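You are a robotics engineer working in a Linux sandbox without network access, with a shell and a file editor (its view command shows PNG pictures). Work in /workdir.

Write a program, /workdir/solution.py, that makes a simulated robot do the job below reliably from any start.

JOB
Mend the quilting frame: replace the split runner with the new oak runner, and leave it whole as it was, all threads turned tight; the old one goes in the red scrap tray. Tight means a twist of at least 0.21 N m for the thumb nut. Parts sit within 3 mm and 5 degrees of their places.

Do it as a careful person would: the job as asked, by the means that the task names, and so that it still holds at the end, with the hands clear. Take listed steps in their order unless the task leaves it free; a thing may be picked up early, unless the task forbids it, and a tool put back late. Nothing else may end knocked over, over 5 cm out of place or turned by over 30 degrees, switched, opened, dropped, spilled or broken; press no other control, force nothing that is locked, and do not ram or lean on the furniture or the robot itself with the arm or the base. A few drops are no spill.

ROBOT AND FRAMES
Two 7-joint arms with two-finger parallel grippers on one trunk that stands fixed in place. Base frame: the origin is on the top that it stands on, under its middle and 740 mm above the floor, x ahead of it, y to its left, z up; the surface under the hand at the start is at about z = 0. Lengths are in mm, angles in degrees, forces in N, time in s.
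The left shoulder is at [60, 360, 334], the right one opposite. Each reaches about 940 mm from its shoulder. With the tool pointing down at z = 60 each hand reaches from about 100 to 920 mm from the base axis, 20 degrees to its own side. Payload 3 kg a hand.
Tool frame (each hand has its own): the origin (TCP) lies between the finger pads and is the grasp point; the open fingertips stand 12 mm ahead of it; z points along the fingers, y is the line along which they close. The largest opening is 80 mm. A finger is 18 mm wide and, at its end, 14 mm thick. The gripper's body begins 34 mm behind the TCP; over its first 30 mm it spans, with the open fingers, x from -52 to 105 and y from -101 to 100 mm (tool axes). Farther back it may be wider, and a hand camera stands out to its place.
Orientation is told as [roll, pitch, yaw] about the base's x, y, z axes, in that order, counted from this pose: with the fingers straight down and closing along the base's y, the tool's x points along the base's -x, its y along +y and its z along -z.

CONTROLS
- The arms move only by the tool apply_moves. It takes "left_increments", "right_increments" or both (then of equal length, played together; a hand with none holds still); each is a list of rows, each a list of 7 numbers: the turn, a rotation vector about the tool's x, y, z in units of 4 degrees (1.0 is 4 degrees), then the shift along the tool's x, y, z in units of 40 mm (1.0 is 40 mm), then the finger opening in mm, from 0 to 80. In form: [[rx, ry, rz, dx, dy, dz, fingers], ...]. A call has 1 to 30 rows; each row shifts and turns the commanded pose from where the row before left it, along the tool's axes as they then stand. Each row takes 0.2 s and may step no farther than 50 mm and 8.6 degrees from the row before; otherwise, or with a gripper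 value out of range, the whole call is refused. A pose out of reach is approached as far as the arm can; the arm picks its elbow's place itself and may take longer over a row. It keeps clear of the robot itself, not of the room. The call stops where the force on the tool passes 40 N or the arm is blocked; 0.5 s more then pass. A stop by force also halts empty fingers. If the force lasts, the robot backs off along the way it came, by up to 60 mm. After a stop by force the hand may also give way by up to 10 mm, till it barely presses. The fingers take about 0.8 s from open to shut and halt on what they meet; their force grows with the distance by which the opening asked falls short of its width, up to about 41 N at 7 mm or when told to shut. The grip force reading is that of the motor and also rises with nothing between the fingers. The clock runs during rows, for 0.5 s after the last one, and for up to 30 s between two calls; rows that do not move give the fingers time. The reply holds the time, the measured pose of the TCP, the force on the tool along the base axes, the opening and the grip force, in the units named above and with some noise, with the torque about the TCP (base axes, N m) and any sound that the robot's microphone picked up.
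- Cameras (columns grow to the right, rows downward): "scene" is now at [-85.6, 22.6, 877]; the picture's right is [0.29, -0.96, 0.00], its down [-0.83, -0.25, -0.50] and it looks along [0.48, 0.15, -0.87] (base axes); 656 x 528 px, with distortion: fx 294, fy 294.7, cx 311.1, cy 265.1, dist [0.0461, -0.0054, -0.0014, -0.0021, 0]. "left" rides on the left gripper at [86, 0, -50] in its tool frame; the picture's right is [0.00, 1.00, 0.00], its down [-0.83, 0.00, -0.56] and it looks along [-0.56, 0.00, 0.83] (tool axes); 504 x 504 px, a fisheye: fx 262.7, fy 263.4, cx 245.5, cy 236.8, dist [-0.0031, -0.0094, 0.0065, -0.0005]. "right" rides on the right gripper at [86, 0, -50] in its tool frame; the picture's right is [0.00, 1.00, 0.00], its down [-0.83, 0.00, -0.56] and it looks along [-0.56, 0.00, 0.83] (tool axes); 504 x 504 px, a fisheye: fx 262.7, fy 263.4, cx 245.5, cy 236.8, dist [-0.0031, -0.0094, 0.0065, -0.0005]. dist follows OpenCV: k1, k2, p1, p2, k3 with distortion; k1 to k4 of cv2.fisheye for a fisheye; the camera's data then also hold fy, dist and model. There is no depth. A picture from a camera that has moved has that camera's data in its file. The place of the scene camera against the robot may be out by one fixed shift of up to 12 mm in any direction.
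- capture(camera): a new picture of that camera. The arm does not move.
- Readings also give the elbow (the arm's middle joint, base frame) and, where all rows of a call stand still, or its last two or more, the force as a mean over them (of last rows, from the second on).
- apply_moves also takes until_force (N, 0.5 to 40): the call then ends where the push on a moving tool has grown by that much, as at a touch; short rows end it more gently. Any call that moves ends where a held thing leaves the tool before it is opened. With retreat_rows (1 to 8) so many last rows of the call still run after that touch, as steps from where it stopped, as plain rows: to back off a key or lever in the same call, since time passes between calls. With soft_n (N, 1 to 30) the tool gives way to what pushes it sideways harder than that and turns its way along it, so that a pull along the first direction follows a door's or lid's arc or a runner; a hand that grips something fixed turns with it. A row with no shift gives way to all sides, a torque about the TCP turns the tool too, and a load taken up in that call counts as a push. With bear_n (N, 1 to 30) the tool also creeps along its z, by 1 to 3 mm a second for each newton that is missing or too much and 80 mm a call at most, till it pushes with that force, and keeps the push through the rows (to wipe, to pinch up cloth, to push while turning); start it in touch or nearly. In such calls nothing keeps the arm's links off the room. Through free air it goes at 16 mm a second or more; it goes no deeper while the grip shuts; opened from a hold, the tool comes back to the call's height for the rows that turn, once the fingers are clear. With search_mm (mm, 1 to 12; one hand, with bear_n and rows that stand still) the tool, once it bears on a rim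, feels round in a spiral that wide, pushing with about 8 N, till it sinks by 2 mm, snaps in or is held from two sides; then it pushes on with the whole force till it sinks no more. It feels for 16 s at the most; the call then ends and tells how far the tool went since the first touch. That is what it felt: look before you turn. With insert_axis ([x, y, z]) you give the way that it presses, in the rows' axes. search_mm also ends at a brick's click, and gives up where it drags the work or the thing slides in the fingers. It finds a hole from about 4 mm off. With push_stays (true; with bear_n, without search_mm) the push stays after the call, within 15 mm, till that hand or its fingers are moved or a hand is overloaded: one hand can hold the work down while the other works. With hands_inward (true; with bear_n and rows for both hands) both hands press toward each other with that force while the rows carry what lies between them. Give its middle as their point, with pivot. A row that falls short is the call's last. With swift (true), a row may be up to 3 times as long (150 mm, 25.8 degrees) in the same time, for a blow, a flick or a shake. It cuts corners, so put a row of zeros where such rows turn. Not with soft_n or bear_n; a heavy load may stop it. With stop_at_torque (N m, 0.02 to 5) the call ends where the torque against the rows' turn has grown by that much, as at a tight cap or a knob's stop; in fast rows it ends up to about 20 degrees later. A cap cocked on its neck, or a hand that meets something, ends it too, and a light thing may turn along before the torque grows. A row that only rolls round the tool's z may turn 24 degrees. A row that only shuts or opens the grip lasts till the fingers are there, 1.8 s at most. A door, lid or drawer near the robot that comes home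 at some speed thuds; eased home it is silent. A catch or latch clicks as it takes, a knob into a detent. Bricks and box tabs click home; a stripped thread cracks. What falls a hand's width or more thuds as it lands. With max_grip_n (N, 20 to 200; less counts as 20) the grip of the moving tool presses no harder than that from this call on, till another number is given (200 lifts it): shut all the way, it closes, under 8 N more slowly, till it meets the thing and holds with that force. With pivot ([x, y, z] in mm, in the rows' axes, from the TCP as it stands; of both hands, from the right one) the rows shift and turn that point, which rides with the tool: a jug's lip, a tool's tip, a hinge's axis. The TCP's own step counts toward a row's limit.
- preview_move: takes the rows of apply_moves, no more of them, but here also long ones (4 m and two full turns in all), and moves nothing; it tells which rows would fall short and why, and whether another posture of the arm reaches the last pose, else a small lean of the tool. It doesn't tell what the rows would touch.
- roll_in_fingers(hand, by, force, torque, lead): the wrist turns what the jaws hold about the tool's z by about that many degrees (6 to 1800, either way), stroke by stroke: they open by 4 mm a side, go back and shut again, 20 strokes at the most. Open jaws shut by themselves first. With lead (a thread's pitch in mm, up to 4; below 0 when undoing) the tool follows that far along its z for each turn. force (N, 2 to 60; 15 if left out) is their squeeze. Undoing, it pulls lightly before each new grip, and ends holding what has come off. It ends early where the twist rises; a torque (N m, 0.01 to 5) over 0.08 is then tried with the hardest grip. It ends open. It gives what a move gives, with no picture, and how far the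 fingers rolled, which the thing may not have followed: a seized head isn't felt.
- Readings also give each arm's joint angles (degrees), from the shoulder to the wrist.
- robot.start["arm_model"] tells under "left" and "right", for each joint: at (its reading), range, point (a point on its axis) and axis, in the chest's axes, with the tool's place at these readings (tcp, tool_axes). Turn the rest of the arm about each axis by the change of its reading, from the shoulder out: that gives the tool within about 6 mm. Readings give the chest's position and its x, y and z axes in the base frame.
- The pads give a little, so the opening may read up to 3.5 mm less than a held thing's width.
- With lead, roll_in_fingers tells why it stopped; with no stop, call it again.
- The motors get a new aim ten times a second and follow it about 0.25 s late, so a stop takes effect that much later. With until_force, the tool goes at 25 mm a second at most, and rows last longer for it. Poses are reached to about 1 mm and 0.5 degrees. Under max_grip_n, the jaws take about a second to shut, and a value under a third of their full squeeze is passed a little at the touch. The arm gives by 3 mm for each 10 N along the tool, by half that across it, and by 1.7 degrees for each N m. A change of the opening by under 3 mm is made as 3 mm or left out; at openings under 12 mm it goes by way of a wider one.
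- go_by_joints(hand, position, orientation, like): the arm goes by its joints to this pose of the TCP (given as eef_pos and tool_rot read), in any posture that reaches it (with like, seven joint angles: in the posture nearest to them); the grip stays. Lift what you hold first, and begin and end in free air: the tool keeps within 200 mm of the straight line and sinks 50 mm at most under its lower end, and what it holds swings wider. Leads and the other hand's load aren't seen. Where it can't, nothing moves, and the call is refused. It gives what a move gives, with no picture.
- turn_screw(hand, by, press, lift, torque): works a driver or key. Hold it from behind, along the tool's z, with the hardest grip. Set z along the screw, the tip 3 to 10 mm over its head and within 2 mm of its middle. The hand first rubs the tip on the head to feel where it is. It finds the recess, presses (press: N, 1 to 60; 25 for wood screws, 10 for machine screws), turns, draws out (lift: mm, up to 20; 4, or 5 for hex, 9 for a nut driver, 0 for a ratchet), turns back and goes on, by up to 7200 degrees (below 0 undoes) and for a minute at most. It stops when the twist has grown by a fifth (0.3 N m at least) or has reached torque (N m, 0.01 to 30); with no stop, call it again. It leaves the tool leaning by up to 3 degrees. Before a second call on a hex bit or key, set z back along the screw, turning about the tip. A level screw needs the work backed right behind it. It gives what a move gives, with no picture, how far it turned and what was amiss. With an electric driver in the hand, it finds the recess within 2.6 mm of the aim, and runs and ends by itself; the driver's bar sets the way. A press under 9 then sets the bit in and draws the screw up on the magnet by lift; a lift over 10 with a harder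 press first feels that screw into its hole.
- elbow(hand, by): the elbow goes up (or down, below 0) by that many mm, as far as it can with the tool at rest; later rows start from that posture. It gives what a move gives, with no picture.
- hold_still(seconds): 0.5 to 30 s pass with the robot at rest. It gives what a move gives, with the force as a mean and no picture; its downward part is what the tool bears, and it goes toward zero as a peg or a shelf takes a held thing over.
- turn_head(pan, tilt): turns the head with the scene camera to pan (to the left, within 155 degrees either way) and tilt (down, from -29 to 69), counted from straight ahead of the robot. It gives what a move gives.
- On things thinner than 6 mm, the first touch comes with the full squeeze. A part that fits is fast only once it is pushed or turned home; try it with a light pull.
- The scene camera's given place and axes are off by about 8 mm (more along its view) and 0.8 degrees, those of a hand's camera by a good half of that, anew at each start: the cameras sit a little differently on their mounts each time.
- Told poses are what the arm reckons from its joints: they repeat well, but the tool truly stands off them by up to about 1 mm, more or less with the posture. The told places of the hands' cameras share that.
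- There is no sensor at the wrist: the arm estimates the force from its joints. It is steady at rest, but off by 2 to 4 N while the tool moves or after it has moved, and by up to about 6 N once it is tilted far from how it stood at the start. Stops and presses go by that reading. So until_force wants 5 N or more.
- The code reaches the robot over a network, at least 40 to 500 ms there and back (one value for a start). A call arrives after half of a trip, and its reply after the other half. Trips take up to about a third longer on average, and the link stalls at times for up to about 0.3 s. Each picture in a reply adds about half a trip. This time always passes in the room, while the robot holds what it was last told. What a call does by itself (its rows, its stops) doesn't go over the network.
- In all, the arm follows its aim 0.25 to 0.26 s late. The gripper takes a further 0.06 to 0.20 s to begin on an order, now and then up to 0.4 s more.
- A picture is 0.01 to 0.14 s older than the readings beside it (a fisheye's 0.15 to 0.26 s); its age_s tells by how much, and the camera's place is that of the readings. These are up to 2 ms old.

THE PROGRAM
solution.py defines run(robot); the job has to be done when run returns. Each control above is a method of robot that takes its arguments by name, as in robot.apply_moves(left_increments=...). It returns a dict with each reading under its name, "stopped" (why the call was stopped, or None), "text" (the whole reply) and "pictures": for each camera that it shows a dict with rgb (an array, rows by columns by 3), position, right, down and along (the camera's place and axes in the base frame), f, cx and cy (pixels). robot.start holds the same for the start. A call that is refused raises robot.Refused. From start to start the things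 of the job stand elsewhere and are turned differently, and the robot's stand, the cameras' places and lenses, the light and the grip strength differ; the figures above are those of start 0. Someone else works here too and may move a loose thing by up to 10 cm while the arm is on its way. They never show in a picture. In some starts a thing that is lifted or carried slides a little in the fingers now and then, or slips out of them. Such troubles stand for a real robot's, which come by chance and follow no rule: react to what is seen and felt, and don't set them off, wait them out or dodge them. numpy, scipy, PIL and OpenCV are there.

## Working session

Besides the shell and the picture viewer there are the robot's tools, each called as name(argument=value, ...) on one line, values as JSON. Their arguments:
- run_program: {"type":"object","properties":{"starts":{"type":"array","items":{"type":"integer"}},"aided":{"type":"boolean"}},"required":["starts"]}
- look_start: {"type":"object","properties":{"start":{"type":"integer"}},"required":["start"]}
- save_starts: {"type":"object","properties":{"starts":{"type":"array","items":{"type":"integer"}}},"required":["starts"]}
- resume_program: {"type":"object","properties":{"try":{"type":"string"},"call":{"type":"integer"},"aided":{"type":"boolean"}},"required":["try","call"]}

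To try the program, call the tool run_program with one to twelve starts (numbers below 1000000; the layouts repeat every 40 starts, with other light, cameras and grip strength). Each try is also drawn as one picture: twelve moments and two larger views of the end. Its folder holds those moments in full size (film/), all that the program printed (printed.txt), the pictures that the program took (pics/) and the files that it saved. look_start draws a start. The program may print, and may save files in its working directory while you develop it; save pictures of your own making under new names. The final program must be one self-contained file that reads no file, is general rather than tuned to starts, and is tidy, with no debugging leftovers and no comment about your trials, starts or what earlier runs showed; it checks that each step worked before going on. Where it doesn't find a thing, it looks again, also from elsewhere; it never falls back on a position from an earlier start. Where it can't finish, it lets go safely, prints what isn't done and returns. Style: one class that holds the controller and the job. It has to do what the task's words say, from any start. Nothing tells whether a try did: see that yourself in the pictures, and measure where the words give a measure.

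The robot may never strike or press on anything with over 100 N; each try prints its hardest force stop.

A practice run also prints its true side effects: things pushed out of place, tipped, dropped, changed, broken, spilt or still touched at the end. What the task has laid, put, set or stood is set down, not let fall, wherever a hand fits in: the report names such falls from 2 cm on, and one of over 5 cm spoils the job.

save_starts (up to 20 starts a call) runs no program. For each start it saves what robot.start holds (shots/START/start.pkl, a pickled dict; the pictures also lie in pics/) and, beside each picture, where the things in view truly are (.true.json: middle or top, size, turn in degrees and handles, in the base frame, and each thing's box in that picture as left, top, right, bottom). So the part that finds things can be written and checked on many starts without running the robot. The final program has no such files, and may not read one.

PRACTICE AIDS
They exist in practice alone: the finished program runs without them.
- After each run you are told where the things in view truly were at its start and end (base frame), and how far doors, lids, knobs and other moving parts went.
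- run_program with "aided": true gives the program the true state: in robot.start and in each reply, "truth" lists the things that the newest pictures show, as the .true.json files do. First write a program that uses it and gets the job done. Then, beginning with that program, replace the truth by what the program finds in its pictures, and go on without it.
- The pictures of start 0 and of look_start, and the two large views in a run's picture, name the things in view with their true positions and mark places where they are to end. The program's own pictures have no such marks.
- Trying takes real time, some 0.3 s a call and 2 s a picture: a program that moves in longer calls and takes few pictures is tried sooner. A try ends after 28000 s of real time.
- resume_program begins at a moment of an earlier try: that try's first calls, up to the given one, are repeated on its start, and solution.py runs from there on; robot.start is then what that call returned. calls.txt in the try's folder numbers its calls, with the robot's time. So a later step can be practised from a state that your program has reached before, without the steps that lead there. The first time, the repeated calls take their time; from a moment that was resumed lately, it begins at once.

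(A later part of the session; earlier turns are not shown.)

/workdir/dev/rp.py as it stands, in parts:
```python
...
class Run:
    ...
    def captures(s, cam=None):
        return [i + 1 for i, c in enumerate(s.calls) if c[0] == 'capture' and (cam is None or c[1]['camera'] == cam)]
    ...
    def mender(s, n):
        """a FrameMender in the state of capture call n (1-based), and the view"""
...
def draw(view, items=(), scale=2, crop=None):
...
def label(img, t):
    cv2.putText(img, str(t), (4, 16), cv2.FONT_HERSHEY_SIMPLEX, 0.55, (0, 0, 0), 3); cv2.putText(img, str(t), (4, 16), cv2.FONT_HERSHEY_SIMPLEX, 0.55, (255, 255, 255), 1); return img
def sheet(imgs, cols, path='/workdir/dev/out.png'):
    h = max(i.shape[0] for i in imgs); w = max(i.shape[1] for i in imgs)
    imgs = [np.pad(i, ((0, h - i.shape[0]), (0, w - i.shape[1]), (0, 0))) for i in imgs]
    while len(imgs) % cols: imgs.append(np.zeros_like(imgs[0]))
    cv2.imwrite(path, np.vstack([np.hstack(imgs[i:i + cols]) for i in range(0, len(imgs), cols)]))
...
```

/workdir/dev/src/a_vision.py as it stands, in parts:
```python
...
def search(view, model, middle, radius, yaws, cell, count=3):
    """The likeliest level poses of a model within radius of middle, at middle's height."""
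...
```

```bash
cd /workdir/runs; grep -A32 -m1 ">transfer thumb nut 1 seat" 009_start53/printed.txt | grep -v "^ *$" | cut -c1-180 | tail -21; grep "touch_down\|!!" 009_start53/printed.txt | sed -n '14,34p' | cut -c1-150; echo ==45; grep -v "^ *$" 009_start45/printed.txt | tail -22 | cut -c1-170; echo == 51;  grep -A14 -m1 ">transfer thumb nut 4 spot" 009_start51/printed.txt | cut -c1-190
```

```text
  927.5 #410   see_frame view -> True (310.3 -53.5 0.2 y16.4)
  927.5 #410   studs view -> (310.4 -53.4 0.2 y16.4) [ 0.09  0.08  0.    0.    0.   -0.  ]
  931.2 #413   follow view thumb nut 1 -> None [ -0.16   0.13 -14.53   0.06   0.02   0.11] looks [ -0.04   0.11 -14.56   0.08   0.08   0.11]
  931.2 #413   see_frame view -> True (310.3 -53.2 -0.2 y16.5)
  933.2 #414   settle right (408.5 56.8 114.7 y48.3) -> None [ 0.16 -0.1  -0.28 -0.14  0.1   0.05]
  935.3 #415   touch_down right 101.20 -> 104.08 (408.2 57.0 104.1 y48.2) F[-1.7, -0.8, 1.1] w26.6
    start 104.1 [-1.5, -0.5, 1.1] [0.21, -0.47, 0.11] 26.6 47.0 1.5
    first 102 103.7 [-0.5, 0.2, 4.9] [0.27, -0.24, 0.14] 26.6 47.3 95.2
    stroke 402 101.4 [1.0, -0.3, -0.2] [0.29, -0.24, 0.02] 27.1 18.2 101.5
    stroke 702 100.2 [-0.9, -0.4, 0.5] [0.2, -0.14, -0.01] 26.9 16.8 102.4
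    stroke 1002 98.6 [-0.9, -1.0, 1.0] [0.24, -0.34, -0.07] 26.8 18.4 102.8
    stroke 1302 97.9 [-0.6, -2.8, 0.4] [0.35, -0.1, 0.08] 26.8 19.4 103.1
    stroke 1602 96.9 [0.8, -4.6, 0.1] [0.38, -0.05, -0.01] 26.8 19.3 103.2
    stroke 1902 95.9 [1.6, -2.7, 0.1] [0.22, -0.17, -0.03] 26.8 18.4 103.0
    stroke 2202 94.7 [-1.4, -1.6, 1.2] [0.28, -0.23, 0.17] 27.5 22.0 102.2
    stroke 2502 93.5 [1.0, 0.0, 0.7] [0.43, 0.07, 0.04] 27.1 18.2 102.9
    stroke 2802 93.4 [0.3, -1.5, 5.0] [0.05, -0.11, -0.06] 24.8 0.6 102.9
    stroke 3102 90.8 [0.0, -0.2, 0.7] [0.2, -0.02, 0.21] 24.8 0.0 103.5
twists [-0.12, -0.05, 0.0, -0.14, 0.05] [0.03, 0.02, -0.21, 0.0, -0.18, 0.08, -0.04, 0.04, -0.08, -0.05, 0.01, -0.12, 0.02, -0.02, -0.07, -0.05, -0.08, -0.04, -0.11, -0.1, 0.0, -0.
    end 90.0 [0.8, -0.5, 0.6] [0.41, 0.02, 0.03] 0.0 35.9 -65.6
 1066.2 #478     recognise view (310.3 -53.2 0.0 y16.5) 130 2.50 -> fit(260.0 -54.1 -1.4 y57.1) s0.16 n68 d0.40 
  684.8 #253   touch_down left 69.25 8.00 -> 68.90 (331.4 -128.6 68.9 y16.4) F[1.7, -1.1, 2.9] w44.0
  716.7 #272   touch_down left 16.89 -> 22.95 (697.0 23.6 23.0 y-97.7) F[1.9, 2.1, 2.0] w29.4
  753.7 #300   touch_down left 19.32 8.00 -> 19.97 (539.7 2.2 20.0 y-84.6) F[1.1, 0.6, 2.0] w44.4
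  782.9 #318   touch_down left 64.66 -> 69.39 (389.3 -112.1 69.4 y16.1) F[0.8, 0.9, 1.2] w29.4
  812.5 #337   touch_down right 14.35 8.00 -> 13.72 (270.5 166.1 13.7 y-163.7) F[-1.4, 0.3, 1.4] w44.0
  835.1 #351   touch_down right 77.39 -> 82.17 (430.0 -18.0 82.2 y106.4) F[-1.2, -0.1, 1.8] w26.9
  860.1 #367   touch_down left 15.14 8.00 -> 14.49 (530.2 -214.0 14.5 y-6.0) F[0.9, 0.0, 1.6] w44.4
  887.6 #385   touch_down left 77.53 -> 82.39 (189.8 -89.0 82.4 y-73.4) F[1.9, 1.2, 0.5] w26.9
  911.7 #400   touch_down right 15.08 8.00 -> 15.02 (330.4 265.4 15.0 y59.9) F[-1.4, 0.4, 1.8] w44.0
  935.3 #415   touch_down right 101.20 -> 104.08 (408.2 57.0 104.1 y48.2) F[-1.7, -0.8, 1.1] w26.6
 1153.0 #516   touch_down right 97.05 8.00 -> 97.61 (385.1 11.1 97.6 y89.9) F[0.9, -0.2, 0.8] w44.3
 1250.5 #543   touch_down right 106.64 -> 115.27 (385.7 11.4 115.3 y95.1) F[-0.5, -0.3, -0.5] w26.5
 1252.4 #544   touch_down right 106.64 9.00 -> 109.37 (385.2 11.4 109.4 y95.0) F[-0.8, 0.3, 1.1] w26.5
==45
  180.4 #67    follow view thumb nut 1 -> None [  0.07   0.01 -18.72  -0.     0.01   0.  ] looks [  0.2    0.05 -18.89  -0.01   0.4    0.  ]
  185.8 #69    touch_down left 12.72 -> 14.03 (702.0 200.7 14.0 y-40.0) F[0.9, -0.3, 1.4] w26.5
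  187.7 #70   lay_down -> False 
  187.7 #70   >lay_down left spot
  189.5 #73    follow view thumb nut 1 -> None [  0.07   0.01 -18.72  -0.     0.01   0.  ] looks [  0.2    0.05 -18.89  -0.01   0.4    0.  ]
  194.8 #75    touch_down left 12.72 -> 14.12 (701.9 200.8 14.1 y-39.6) F[0.1, 1.3, 2.8] w26.5
  196.7 #76   lay_down -> False 
  196.7 #76   >lay_down left spot
  198.5 #79    follow view thumb nut 1 -> None [  0.28   0.02 -19.04  -0.04   1.81  -0.  ] looks [  0.41   0.06 -19.22  -0.05   2.2   -0.  ]
  203.9 #81    touch_down left 13.02 -> 14.23 (701.7 201.3 14.2 y-39.9) F[1.9, 0.0, 1.3] w26.5
  205.9 #82   lay_down -> False 
  205.9 #82   >lay_down left spot
  207.7 #85    follow view thumb nut 1 -> None [  0.28   0.02 -19.04  -0.04   1.81  -0.  ] looks [  0.41   0.06 -19.22  -0.05   2.2   -0.  ]
  213.1 #87    touch_down left 13.02 -> 13.99 (701.0 201.3 14.0 y-39.9) F[1.4, 0.8, 1.6] w26.5
  215.1 #88   lay_down -> False 
  215.1 #88   >lay_down left spot
  216.9 #91    follow view thumb nut 1 -> None [  0.28   0.02 -19.04  -0.04   1.81  -0.  ] looks [  0.41   0.06 -19.22  -0.05   2.2   -0.  ]
  222.4 #93    touch_down left 13.02 -> 13.73 (701.9 201.0 13.7 y-39.8) F[1.8, -0.4, 1.7] w26.5
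  224.3 #94   lay_down -> False 
Not finished: thumb nut 1 could not be brought to its place.
.
 END 227.4 calls 95 corr {'scene': array([ 5.86,  2.77, -5.85, -0.34,  1.03, -0.06]), 'right': array([0., 0., 0., 0., 0., 0.]), 'left': array([ 0.55,  1.47, -3.41, -0.04,
== 51
  409.4 #152 >transfer thumb nut 4 spot
  409.4 #152  >take thumb nut 4 spot
  415.9 #157   see_frame view -> True (287.7 -72.7 0.2 y-53.7)
  415.9 #157   see_mounted view thumb nut 4 -> fit(150.7 -18.2 82.2 y-53.7) s0.79 n39 d0.21 
  421.3 #162   settle right (150.7 -18.2 115.2 y30.0) -> None [-0.2   0.27 -0.46 -0.13  0.09  0.2 ]
  423.6 #163   touch_down right 97.18 8.00 -> 96.84 (150.9 -18.3 96.8 y29.8) F[-0.8, -0.6, 0.4] w44.1
  498.6 #174   unscrew right -> None (150.4 -18.7 109.2 y-87.7) F[0.6, 0.2, 0.2] w26.5
  499.5 #176   follow view thumb nut 4 -> None [  0.04   0.23 -19.16  -0.     0.     0.  ] looks [  0.14   0.26 -19.22  -0.01   0.09   0.  ]
  502.4 #178   !! apply_moves stopped in row 2 (right hand): the held thing left the tool; the commanded pose is now the measured one []
  503.8 #179   let_go right 0 -> None (151.2 -17.9 149.7 y-87.7) F[-0.7, -0.3, -0.3] w33.9
  503.8 #179  take -> None 
  503.8 #179  >take thumb nut 4 spot
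  516.6 #185    recognise view (151.3 -17.9 0.0 y-87.7) 130 2.00 0 [10,10,1.50,0.10] f -> fit(29.0 -4.6 0.1 y-87.8) s0.36 n18 d0.55 
  516.6 #185   see_loose view thumb nut 4 -> False 
  516.6 #185   >sight thumb nut 4
```

```bash
cd /workdir/runs; grep -h "!!\|REFUSED" 009_start*/printed.txt | cut -c1-170 | head -20; echo; python3 - <<'EOF'
import re,glob
# slips seen by follow: change of z or pitch between successive looks of the same hold
for f in sorted(glob.glob('/workdir/runs/00[89]_start*/printed.txt')):
    last=None; out=[]
    for l in open(f):
        if '>take' in l: last=None
        m=re.search(r'follow view (.*?) -> None \[(.*?)\]',l)
        if m:
            v=[float(x) for x in m.group(2).split()]
            if last and (abs(v[2]-last[2])>1.2 or abs(v[4]-last[4])>1.5 or abs(v[0]-last[0])>2.5) and not ('008' in f and 'nut' in l): out.append((l.split()[0],m.group(1),[round(a-b,1) for a,b in zip(v,last)]))
            last=v
        if 'left the tool' in l: out.append((l.split()[0],'DROP'))
    print(f.split('/')[-2],out)
EOF
```

```text
REFUSED go_by_joints {'hand': 'right', 'position': [382.03600784489083, -289.9482391655025, 150.0], 'orientation': [0.0, 0.0, 40.41289133166689], 'like': [12.285524995016
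  918.4 #447   !! apply_moves None ['heard: thud, thud, thud, thud']
 1027.0 #498   !! apply_moves stopped in row 26 (right hand): the held thing left the tool; the commanded pose is now the measured one []
 1101.6 #522   !! apply_moves stopped in row 25 (right hand): the held thing left the tool; the commanded pose is now the measured one []
 1198.5 #545   !! apply_moves stopped in row 26 (right hand): the held thing left the tool; the commanded pose is now the measured one []
 1285.7 #568   !! apply_moves stopped in row 21 (right hand): the held thing left the tool; the commanded pose is now the measured one []
  282.5 #109   !! go_by_joints stopped (right hand): the held thing left the tool; the commanded pose is now the measured one ['heard: thud']
  143.4 #45    !! go_by_joints stopped (right hand): the held thing left the tool; the commanded pose is now the measured one ['heard: thud']
  502.4 #178   !! apply_moves stopped in row 2 (right hand): the held thing left the tool; the commanded pose is now the measured one []

008_start40 []
008_start41 [('534.6', 'stretcher 1', [0.3, 0.0, -3.3, 0.0, 0.3, 0.1]), ('560.7', 'DROP'), ('618.6', 'DROP')]
008_start42 []
008_start43 []
008_start44 []
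008_start46 []
009_start40 []
009_start41 [('514.2', 'stretcher 2', [0.3, -0.0, -2.5, 0.1, 0.2, -0.1])]
009_start42 [('1027.0', 'DROP'), ('1101.6', 'DROP'), ('1198.5', 'DROP'), ('1285.7', 'DROP')]
009_start43 []
009_start44 [('282.5', 'DROP'), ('409.1', 'thumb nut 3', [3.4, -0.0, -3.6, 0.0, -2.5, 0.0])]
009_start45 [('198.5', 'thumb nut 1', [0.2, 0.0, -0.3, -0.0, 1.8, -0.0])]
009_start47 [('143.4', 'DROP'), ('571.4', 'stretcher 1', [-0.0, -0.0, -2.6, 0.0, -0.0, -0.1])]
009_start48 []
009_start49 [('615.4', 'split runner', [-0.1, 0.1, -4.0, 0.1, -0.2, -0.3]), ('674.2', 'split runner', [0.1, 0.0, -2.5, 0.1, -0.4, -0.0])]
009_start51 [('502.4', 'DROP')]
009_start52 [('396.5', 'thumb nut 3', [0.5, 0.1, -2.3, 0.0, -0.4, 0.0]), ('582.9', 'stretcher 1', [0.4, 0.1, -4.0, -0.0, 0.4, -0.1]), ('620.7', 'stretcher 2', [-0.2, 0.1, -2.6, 0.0, 0.0, 0.1]), ('713.9', 'split runner', [0.0, 0.1, -1.5, 0.1, -0.0, 0.1])]
009_start53 []
```

```bash
cd /workdir/runs; for s in 44 47; do echo == $s; grep -B4 -A14 -m1 "left the tool" 009_start$s/printed.txt | cut -c1-180; done; cd ../dev; cat > t1.py <<'EOF'
from rp import *
ims = []
for name, n0 in (('009_start44', 109), ('009_start47', 45), ('009_start51', 178)):
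    R = Run(name)
    print(name, R.calls[n0 - 1][1] if R.calls[n0 - 1][0] != 'apply_moves' else '', R.calls[n0 - 1][2]['text'][:700])
    for n in [c for c in R.captures() if c > n0][:3]:
        m, v = R.mender(n)
        ims.append(label(draw(v, [], 1), name + ' %d' % n))
sheet(ims, 3)
EOF
python3 t1.py
```

```text
== 44
  273.8 #104   unscrew right -> None (405.5 7.4 109.4 y-108.6) F[-0.4, 0.0, 3.6] w27.1
  274.6 #106   follow view thumb nut 2 -> None [  0.02  -0.05 -19.26  -0.     0.     0.  ] looks [  0.06  -0.06 -19.32  -0.05   0.29   0.  ]
  277.3 #108  take -> right 
  277.3 #108  >lay_down right spot
  282.5 #109   !! go_by_joints stopped (right hand): the held thing left the tool; the commanded pose is now the measured one ['heard: thud']
  284.9 #112   let_go right 0 -> None (475.6 -75.1 149.7 y45.3) F[-2.1, 1.2, 0.9] w34.0
  284.9 #112  lay_down -> False 
  284.9 #112  >take thumb nut 2 spot
  289.9 #116    recognise view (475.7 -75.2 0.0 y45.3) 130 2.00 0 [10,10,1.50,0.10] f -> fit(477.2 -75.3 0.0 y45.4) s0.84 n42 d0.61 
  289.9 #116   see_loose view thumb nut 2 -> True 
  293.5 #120    recognise view (477.2 -75.3 0.0 y45.4) 130 2.00 0 [10,10,1.50,0.10] f -> fit(476.7 -75.0 -0.1 y45.7) s0.73 n36 d0.73 
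  293.5 #120   see_loose view thumb nut 2 -> True 
  298.9 #125   settle right (476.7 -75.0 32.9 y120.0) -> None [-0.03  0.52  0.22  0.03 -0.01  0.07]
  300.8 #126   touch_down right 14.85 8.00 -> 15.33 (476.6 -74.9 15.3 y120.4) F[-1.4, -0.5, 1.1] w43.9
  302.9 #129   follow view thumb nut 2 -> None [ -0.13   0.06 -15.58   0.03  -0.01  -0.43] looks [ -0.05   0.06 -15.63   0.03  -0.05  -0.43]
  306.0 #131  take -> right 
  306.0 #131  >lay_down right spot
  310.8 #134   follow view thumb nut 2 -> None [ -0.13   0.06 -15.58   0.03  -0.01  -0.43] looks [ -0.05   0.06 -15.63   0.03  -0.05  -0.43]
  315.9 #136   touch_down right 9.58 -> 16.06 (490.8 -97.4 16.1 y-5.7) F[-1.8, 0.2, 2.8] w26.4
== 47
  133.2 #40    unscrew right -> None (485.1 98.7 109.9 y-94.0) F[0.9, 0.1, -1.1] w26.4
  134.3 #42    follow view thumb nut 1 -> None [  0.02   0.24 -19.96  -0.    -0.     0.  ] looks [  0.26   0.26 -20.03  -0.02  -0.44   0.  ]
  137.5 #44   take -> right 
  137.5 #44   >lay_down right spot
  143.4 #45    !! go_by_joints stopped (right hand): the held thing left the tool; the commanded pose is now the measured one ['heard: thud']
  146.4 #48    let_go right 0 -> None (639.0 130.3 147.0 y32.2) F[1.1, -0.1, -0.2] w34.0
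  146.4 #48   lay_down -> False 
  146.4 #48   >take thumb nut 1 spot
  148.7 #51     recognise view (639.0 130.4 0.0 y32.2) 130 2.00 0 [10,10,1.50,0.10] f -> fit(638.5 129.3 0.2 y32.2) s0.92 n46 d0.61 
  148.7 #51    see_loose view thumb nut 1 -> True 
  152.8 #55     recognise view (638.5 129.3 0.0 y32.2) 130 2.00 0 [10,10,1.50,0.10] f -> fit(639.0 129.5 -0.0 y32.2) s0.85 n42 d0.67 
  152.8 #55    see_loose view thumb nut 1 -> True 
  156.1 #57    settle right (639.0 129.5 33.0 y30.0) -> None [ 0.21 -0.15 -0.5   0.13 -0.18 -0.01]
  158.3 #58    touch_down right 14.99 8.00 -> 14.60 (638.9 129.3 14.6 y30.0) F[-0.2, -0.3, -0.4] w44.1
  161.3 #61    follow view thumb nut 1 -> None [  0.23   0.22 -14.65   0.13  -0.18  -0.01] looks [  0.39   0.22 -14.76   0.09  -0.08  -0.01]
  165.1 #63   take -> right 
  165.1 #63   >lay_down right spot
  167.2 #66    follow view thumb nut 1 -> None [  0.23   0.22 -14.65   0.13  -0.18  -0.01] looks [  0.39   0.22 -14.76   0.09  -0.08  -0.01]
  172.7 #68    touch_down right 8.65 -> 14.85 (641.9 134.2 14.8 y23.4) F[1.3, -0.2, 1.7] w26.8
009_start44 {'hand': 'right', 'position': [489.8004323106339, -97.84158361848915, 150.0], 'orientation': [0.0, 0.0, -6.0195896508212785], 'like': [31.385051385358675, 9.782764402640566, 0.0, 136.78887134173658, 0.0, 33.42836425562285, 37.40464103617995]} time_s: 282.5
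left_eef_pos: [378.6, 444.8, 560.3]
left_tool_rot: [0.0, 0.0, 14.9]
left_contact_force: [-1.7, -0.6, -0.7]
left_ft_torque: [0.06, -0.07, 0.07]
left_grip_width: 79.9
left_grasp_force: 0.2
left_joint angles: [-14.6, -37.7, -0.2, 120.1, -0.2, 97.7, 0.1]
left_elbow: [-64.1, 327.9, 634.0]
right_eef_pos: [475.0, -75.6, 149.6]
right_tool_rot: [-0.3, 0.1, 45.3]
right_contact_force: [-2.1, 1.2, 1.0]
right_ft_torque: [0.08, -0.24, 0.21]
right_grip_width: 0.0
right_grasp_force: 34.1
right_joint angles: [30.5, 9.8, 3.9, 136.8, -1.7, 33.6, -9.5]
right_elbow: [173.1, -287.1, 632.0]
chest position: [-0.1, -0.1, 334.2]
chest axes: [[1.0, 0.0, 0.0], [0.0, 1.0, 0.0], [0.0, 0.0, 1.0]]
head pan, t
009_start47 {'hand': 'right', 'position': [642.5987264015915, 134.46130972632858, 150.0], 'orientation': [0.0, 0.0, 23.16602144222531], 'like': [40.31697392823938, 51.609252773696504, 0.0, 66.67975547399263, 0.0, 61.71099175231086, 17.150952486014063]} time_s: 143.4
left_eef_pos: [379.2, 444.5, 559.7]
left_tool_rot: [-0.2, 0.1, 15.0]
left_contact_force: [0.9, 2.8, 2.0]
left_ft_torque: [-0.41, -0.14, 0.1]
left_grip_width: 80.0
left_grasp_force: 0.1
left_joint angles: [-14.5, -37.5, -0.3, 120.0, 0.0, 97.7, 0.3]
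left_elbow: [-63.0, 329.0, 634.8]
right_eef_pos: [639.2, 131.3, 147.1]
right_tool_rot: [-0.1, 0.0, 32.2]
right_contact_force: [1.0, 0.0, -0.2]
right_ft_torque: [-0.01, 0.02, -0.01]
right_grip_width: 0.0
right_grasp_force: 29.0
right_joint angles: [39.6, 50.6, 1.0, 68.8, -1.0, 60.6, 8.6]
right_elbow: [287.0, -170.1, 471.1]
chest position: [-0.1, 0.0, 334.1]
chest axes: [[1.0, 0.0, 0.0], [0.0, 1.0, 0.0], [0.0, 0.0, 1.0]]
head pan, tilt:
009_start51  time_s: 502.4
left_eef_pos: [379.0, 445.4, 560.2]
left_tool_rot: [0.0, 0.2, 14.9]
left_contact_force: [-1.6, -1.1, 0.1]
left_ft_torque: [0.21, -0.19, -0.11]
left_grip_width: 34.7
left_grasp_force: 0.1
left_joint angles: [-14.2, -37.5, -0.5, 119.9, -0.3, 97.8, 0.3]
left_elbow: [-63.1, 329.0, 635.0]
right_eef_pos: [150.5, -18.0, 150.0]
right_tool_rot: [0.1, 0.1, -87.7]
right_contact_force: [-0.8, -0.3, -0.2]
right_ft_torque: [-0.07, 0.06, -0.13]
right_grip_width: 0.0
right_grasp_force: 33.3
right_joint angles: [55.9, -12.5, 21.7, 164.4, 9.9, 27.5, -204.0]
right_elbow: [38.0, -338.0, 659.1]
right joints allow a turn about the tool's z of: [350.0, -10.0]
chest position: [0.0, -0.0, 333.9]
chest 
```

View /workdir/dev/out.png

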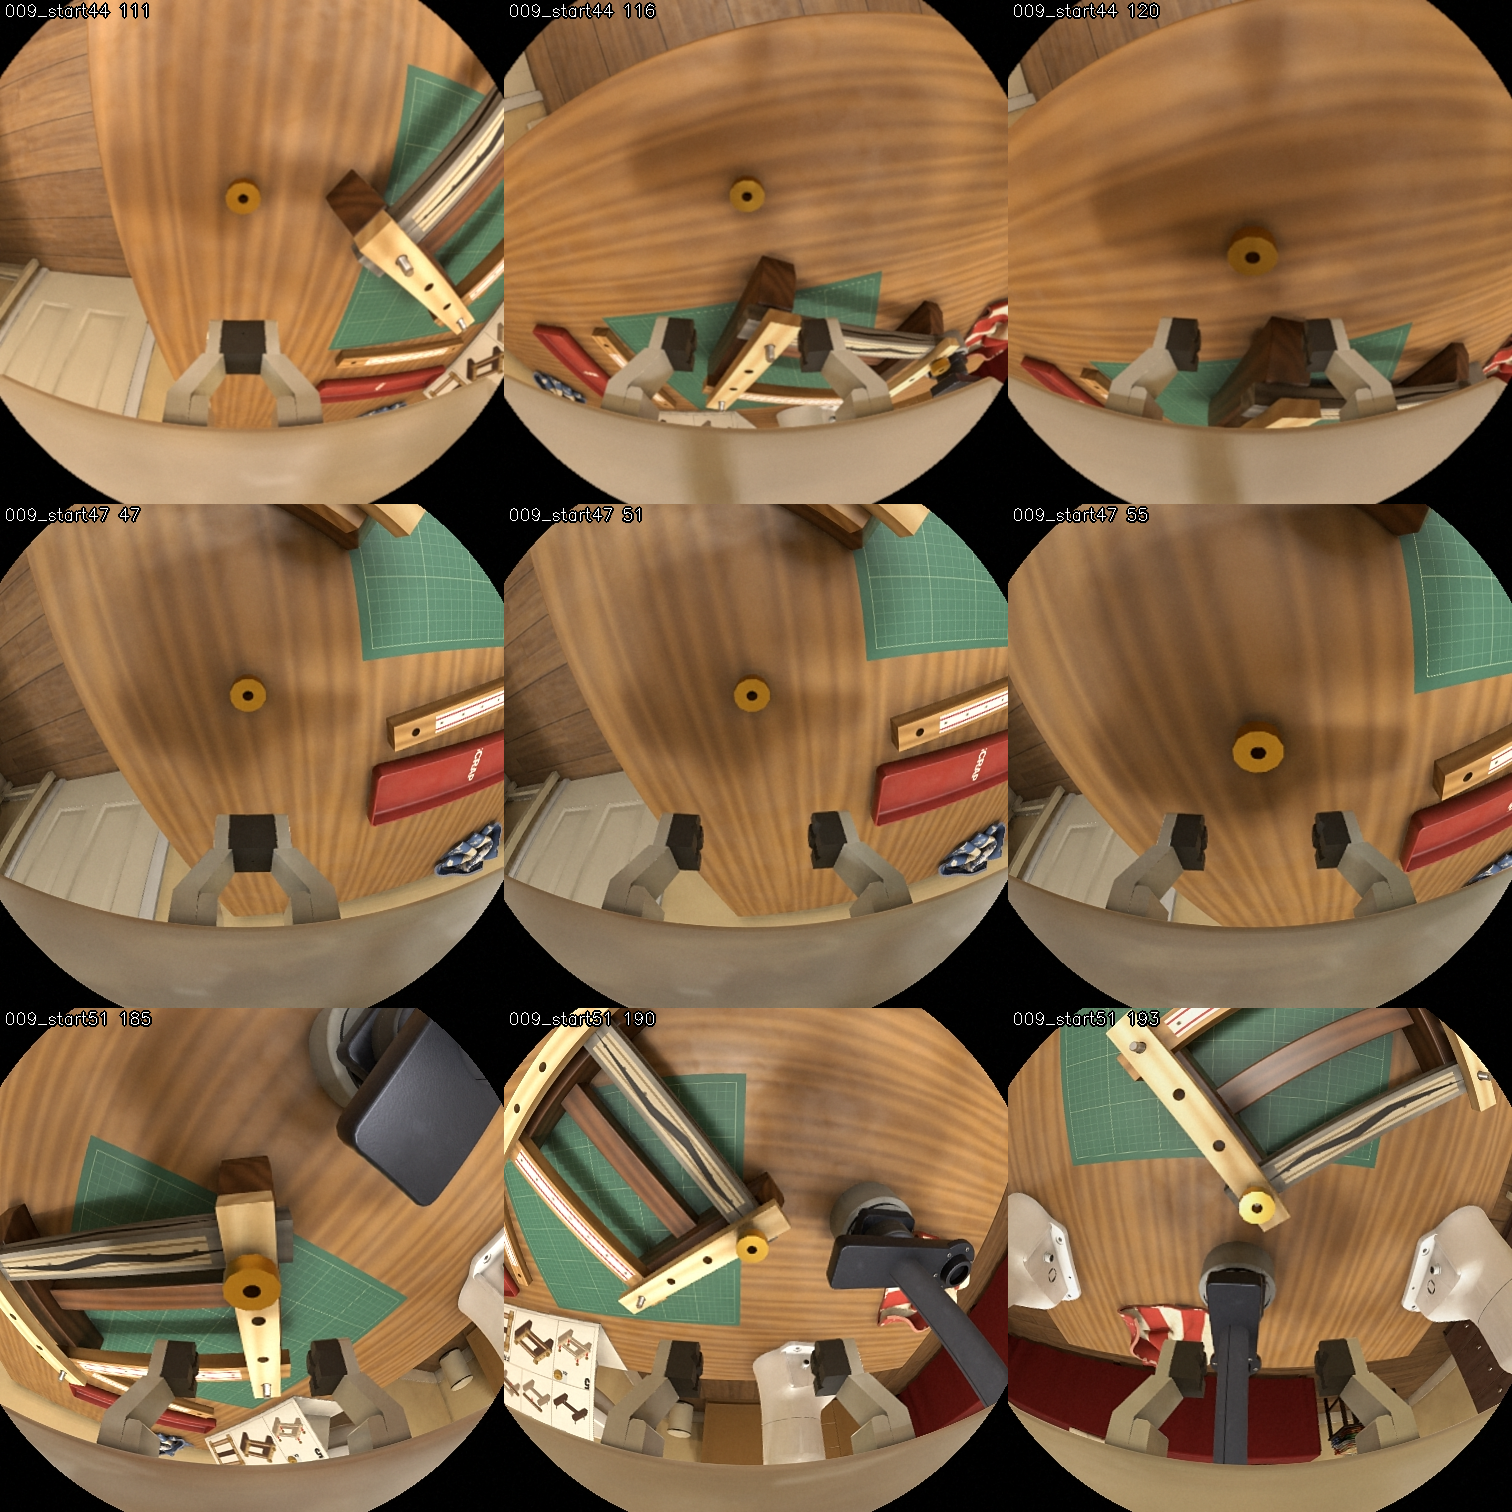

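```bash
cd /workdir/dev; sed -n 8,45p ../runs/006_start2/printed.txt | cut -c1-170 | grep -v "^move\|^fingers" | head -24; cat > t1.py <<'EOF'
from rp import *
R = Run('009_start51'); ims = []
for n in (185, 190, 193):
    m, v = R.mender(n); print(n, v.camera[:3, 3])
    ims.append(label(draw(v, [], 3, {185: (280, 0, 500, 220), 190: (284, 150, 504, 370), 193: (130, 210, 350, 430)}[n]), n))
sheet(ims, 3)
EOF
python3 t1.py
```

```text
cycle 0 -> t 31.2 [452.2, -167.8, 96.9] [0.2, -0.1, -64.3] F [-1.3, 0.2, -0.3] T 0.05 w 36.7 0.0 q [14, 10, 11, 150, -5, 21, 94] None {}
cycle 1 -> t 37.6 [451.5, -167.8, 97.8] [0.1, -0.1, -64.5] F [-1.5, 0.4, -0.5] T 0.0 w 35.9 0.0 q [14, 9, 11, 150, -5, 21, 95] None {}
cycle 2 -> t 44.2 [452.0, -167.9, 99.0] [0.0, 0.2, -64.5] F [-0.6, -1.0, 0.1] T 0.14 w 36.2 0.1 q [13, 9, 12, 149, -4, 22, 94] None {}
cycle 3 -> t 50.6 [452.0, -168.4, 99.8] [0.3, 0.2, -64.7] F [-0.4, -1.6, -1.0] T 0.11 w 36.3 0.0 q [13, 9, 12, 150, -5, 21, 94] None {}
cycle 4 -> t 57.1 [452.1, -168.1, 101.0] [0.1, -0.2, -64.5] F [0.3, -0.3, -1.8] T -0.03 w 36.2 0.1 q [14, 9, 12, 150, -6, 22, 95] None {}
cycle 5 -> t 63.6 [452.3, -167.4, 102.0] [0.3, 0.2, -64.4] F [1.1, -0.2, 0.0] T -0.07 w 35.8 0.0 q [13, 9, 12, 150, -4, 22, 94] None {}
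cycle 6 -> t 70.1 [452.0, -167.8, 103.2] [0.0, 0.2, -64.4] F [0.0, 0.4, 1.0] T 0.02 w 36.7 0.0 q [13, 8, 12, 150, -4, 22, 94] None {}
cycle 7 -> t 76.5 [452.5, -167.9, 104.4] [0.0, -0.3, -64.7] F [-1.4, -0.1, -0.5] T 0.15 w 36.1 0.1 q [14, 8, 11, 150, -5, 22, 94] None {}
cycle 8 -> t 83.0 [452.4, -167.0, 105.5] [-0.1, 0.1, -64.5] F [-1.4, -1.4, 0.1] T -0.07 w 36.3 0.0 q [13, 8, 13, 149, -4, 23, 94] None {}
cycle 9 -> t 89.6 [451.5, -167.8, 106.8] [-0.2, 0.1, -64.4] F [-0.2, 0.4, 0.1] T -0.02 w 36.1 0.0 q [12, 8, 13, 150, -4, 23, 94] None {}
cycle 10 -> t 96.3 [452.3, -168.1, 107.9] [0.1, 0.1, -64.2] F [-0.4, -0.3, -0.8] T -0.07 w 35.8 0.0 q [13, 8, 13, 150, -4, 23, 93] None {}
stroke 11 -> t 99.7 [451.8, -167.6, 108.5] [0.1, 0.1, -149.0] F [0.6, -0.3, -1.1] T 0.01 w 26.5 36.5 q [-28, 12, 51, 149, -24, 25, -168] None {}
pull -> t 100.9 [451.9, -167.7, 110.2] [0.1, 0.1, -149.3] F [0.1, -0.4, -1.1] T -0.03 w 26.5 36.3 q [-29, 12, 51, 149, -23, 25, -168] None {}
[{'name': 'thumb nut', 'centre': [453.0, -168.0, 100.0], 'size': [28.0, 28.0, 16.0], 'yaw': 46.0, 'tilt': 0, 'foot_top_z': [91.0, 108.0]}]
back -> t 104.8 [452.2, -167.8, 108.7] [0.3, 0.1, -64.5] F [-0.9, -0.5, -0.3] T 0.01 w 36.5 0.1 q [13, 8, 12, 150, -4, 23, 93] None {}
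stroke 12 -> t 108.4 [451.7, -167.6, 109.7] [-0.2, -0.1, -148.7] F [-0.8, -0.7, -0.4] T 0.04 w 26.7 36.0 q [-30, 12, 52, 149, -23, 25, -169] None {}
pull -> t 109.6 [451.9, -167.7, 111.4] [-0.1, -0.1, -149.0] F [0.0, 1.0, -0.7] T 0.08 w 26.7 36.5 q [-30, 12, 52, 149, -22, 26, -169] None {}
[{'name': 'thumb nut', 'centre': [452.0, -168.0, 100.0], 'size': [28.0, 28.0, 16.0], 'yaw': -39.0, 'tilt': 0, 'foot_top_z': [92.0, 108.0]}]
back -> t 113.5 [452.4, -167.8, 109.6] [0.0, -0.2, -64.4] F [-1.4, -0.4, -1.8] T 0.07 w 35.8 0.1 q [12, 8, 13, 150, -5, 23, 94] None {}
stroke 13 -> t 117.0 [451.8, -167.5, 110.4] [-0.1, 0.1, -149.1] F [0.4, -0.1, -0.9] T 0.1 w 26.9 36.1 q [-28, 12, 50, 149, -22, 25, -169] None {}
pull -> t 118.2 [451.8, -167.5, 112.3] [0.0, 0.1, -148.9] F [-0.2, 0.3, -1.7] T 0.09 w 26.9 36.2 q [-28, 11, 51, 149, -21, 25, -170] None {}
[{'name': 'thumb nut', 'centre': [452.0, -168.0, 100.0], 'size': [28.0, 28.0, 16.0], 'yaw': -124.0, 'tilt': 0, 'foot_top_z': [92.0, 108.0]}]
back -> t 122.1 [452.0, -168.2, 110.9] [-0.1, 0.1, -64.7] F [-0.6, 0.8, -1.4] T 0.02 w 36.0 0.0 q [12, 7, 13, 150, -4, 24, 94] None {}
stroke 14 -> t 125.5 [451.9, -167.8, 111.9] [0.0, 0.2, -149.1] F [-0.7, -0.5, -0.4] T 0.1 w 26.9 36.1 q [-26, 11, 49, 149, -20, 25, -171] None {}
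185 [ 76.08 -64.42 193.5 ]
190 [ 157.86 -146.26  283.8 ]
193 [240.07 -12.31 284.11]
```

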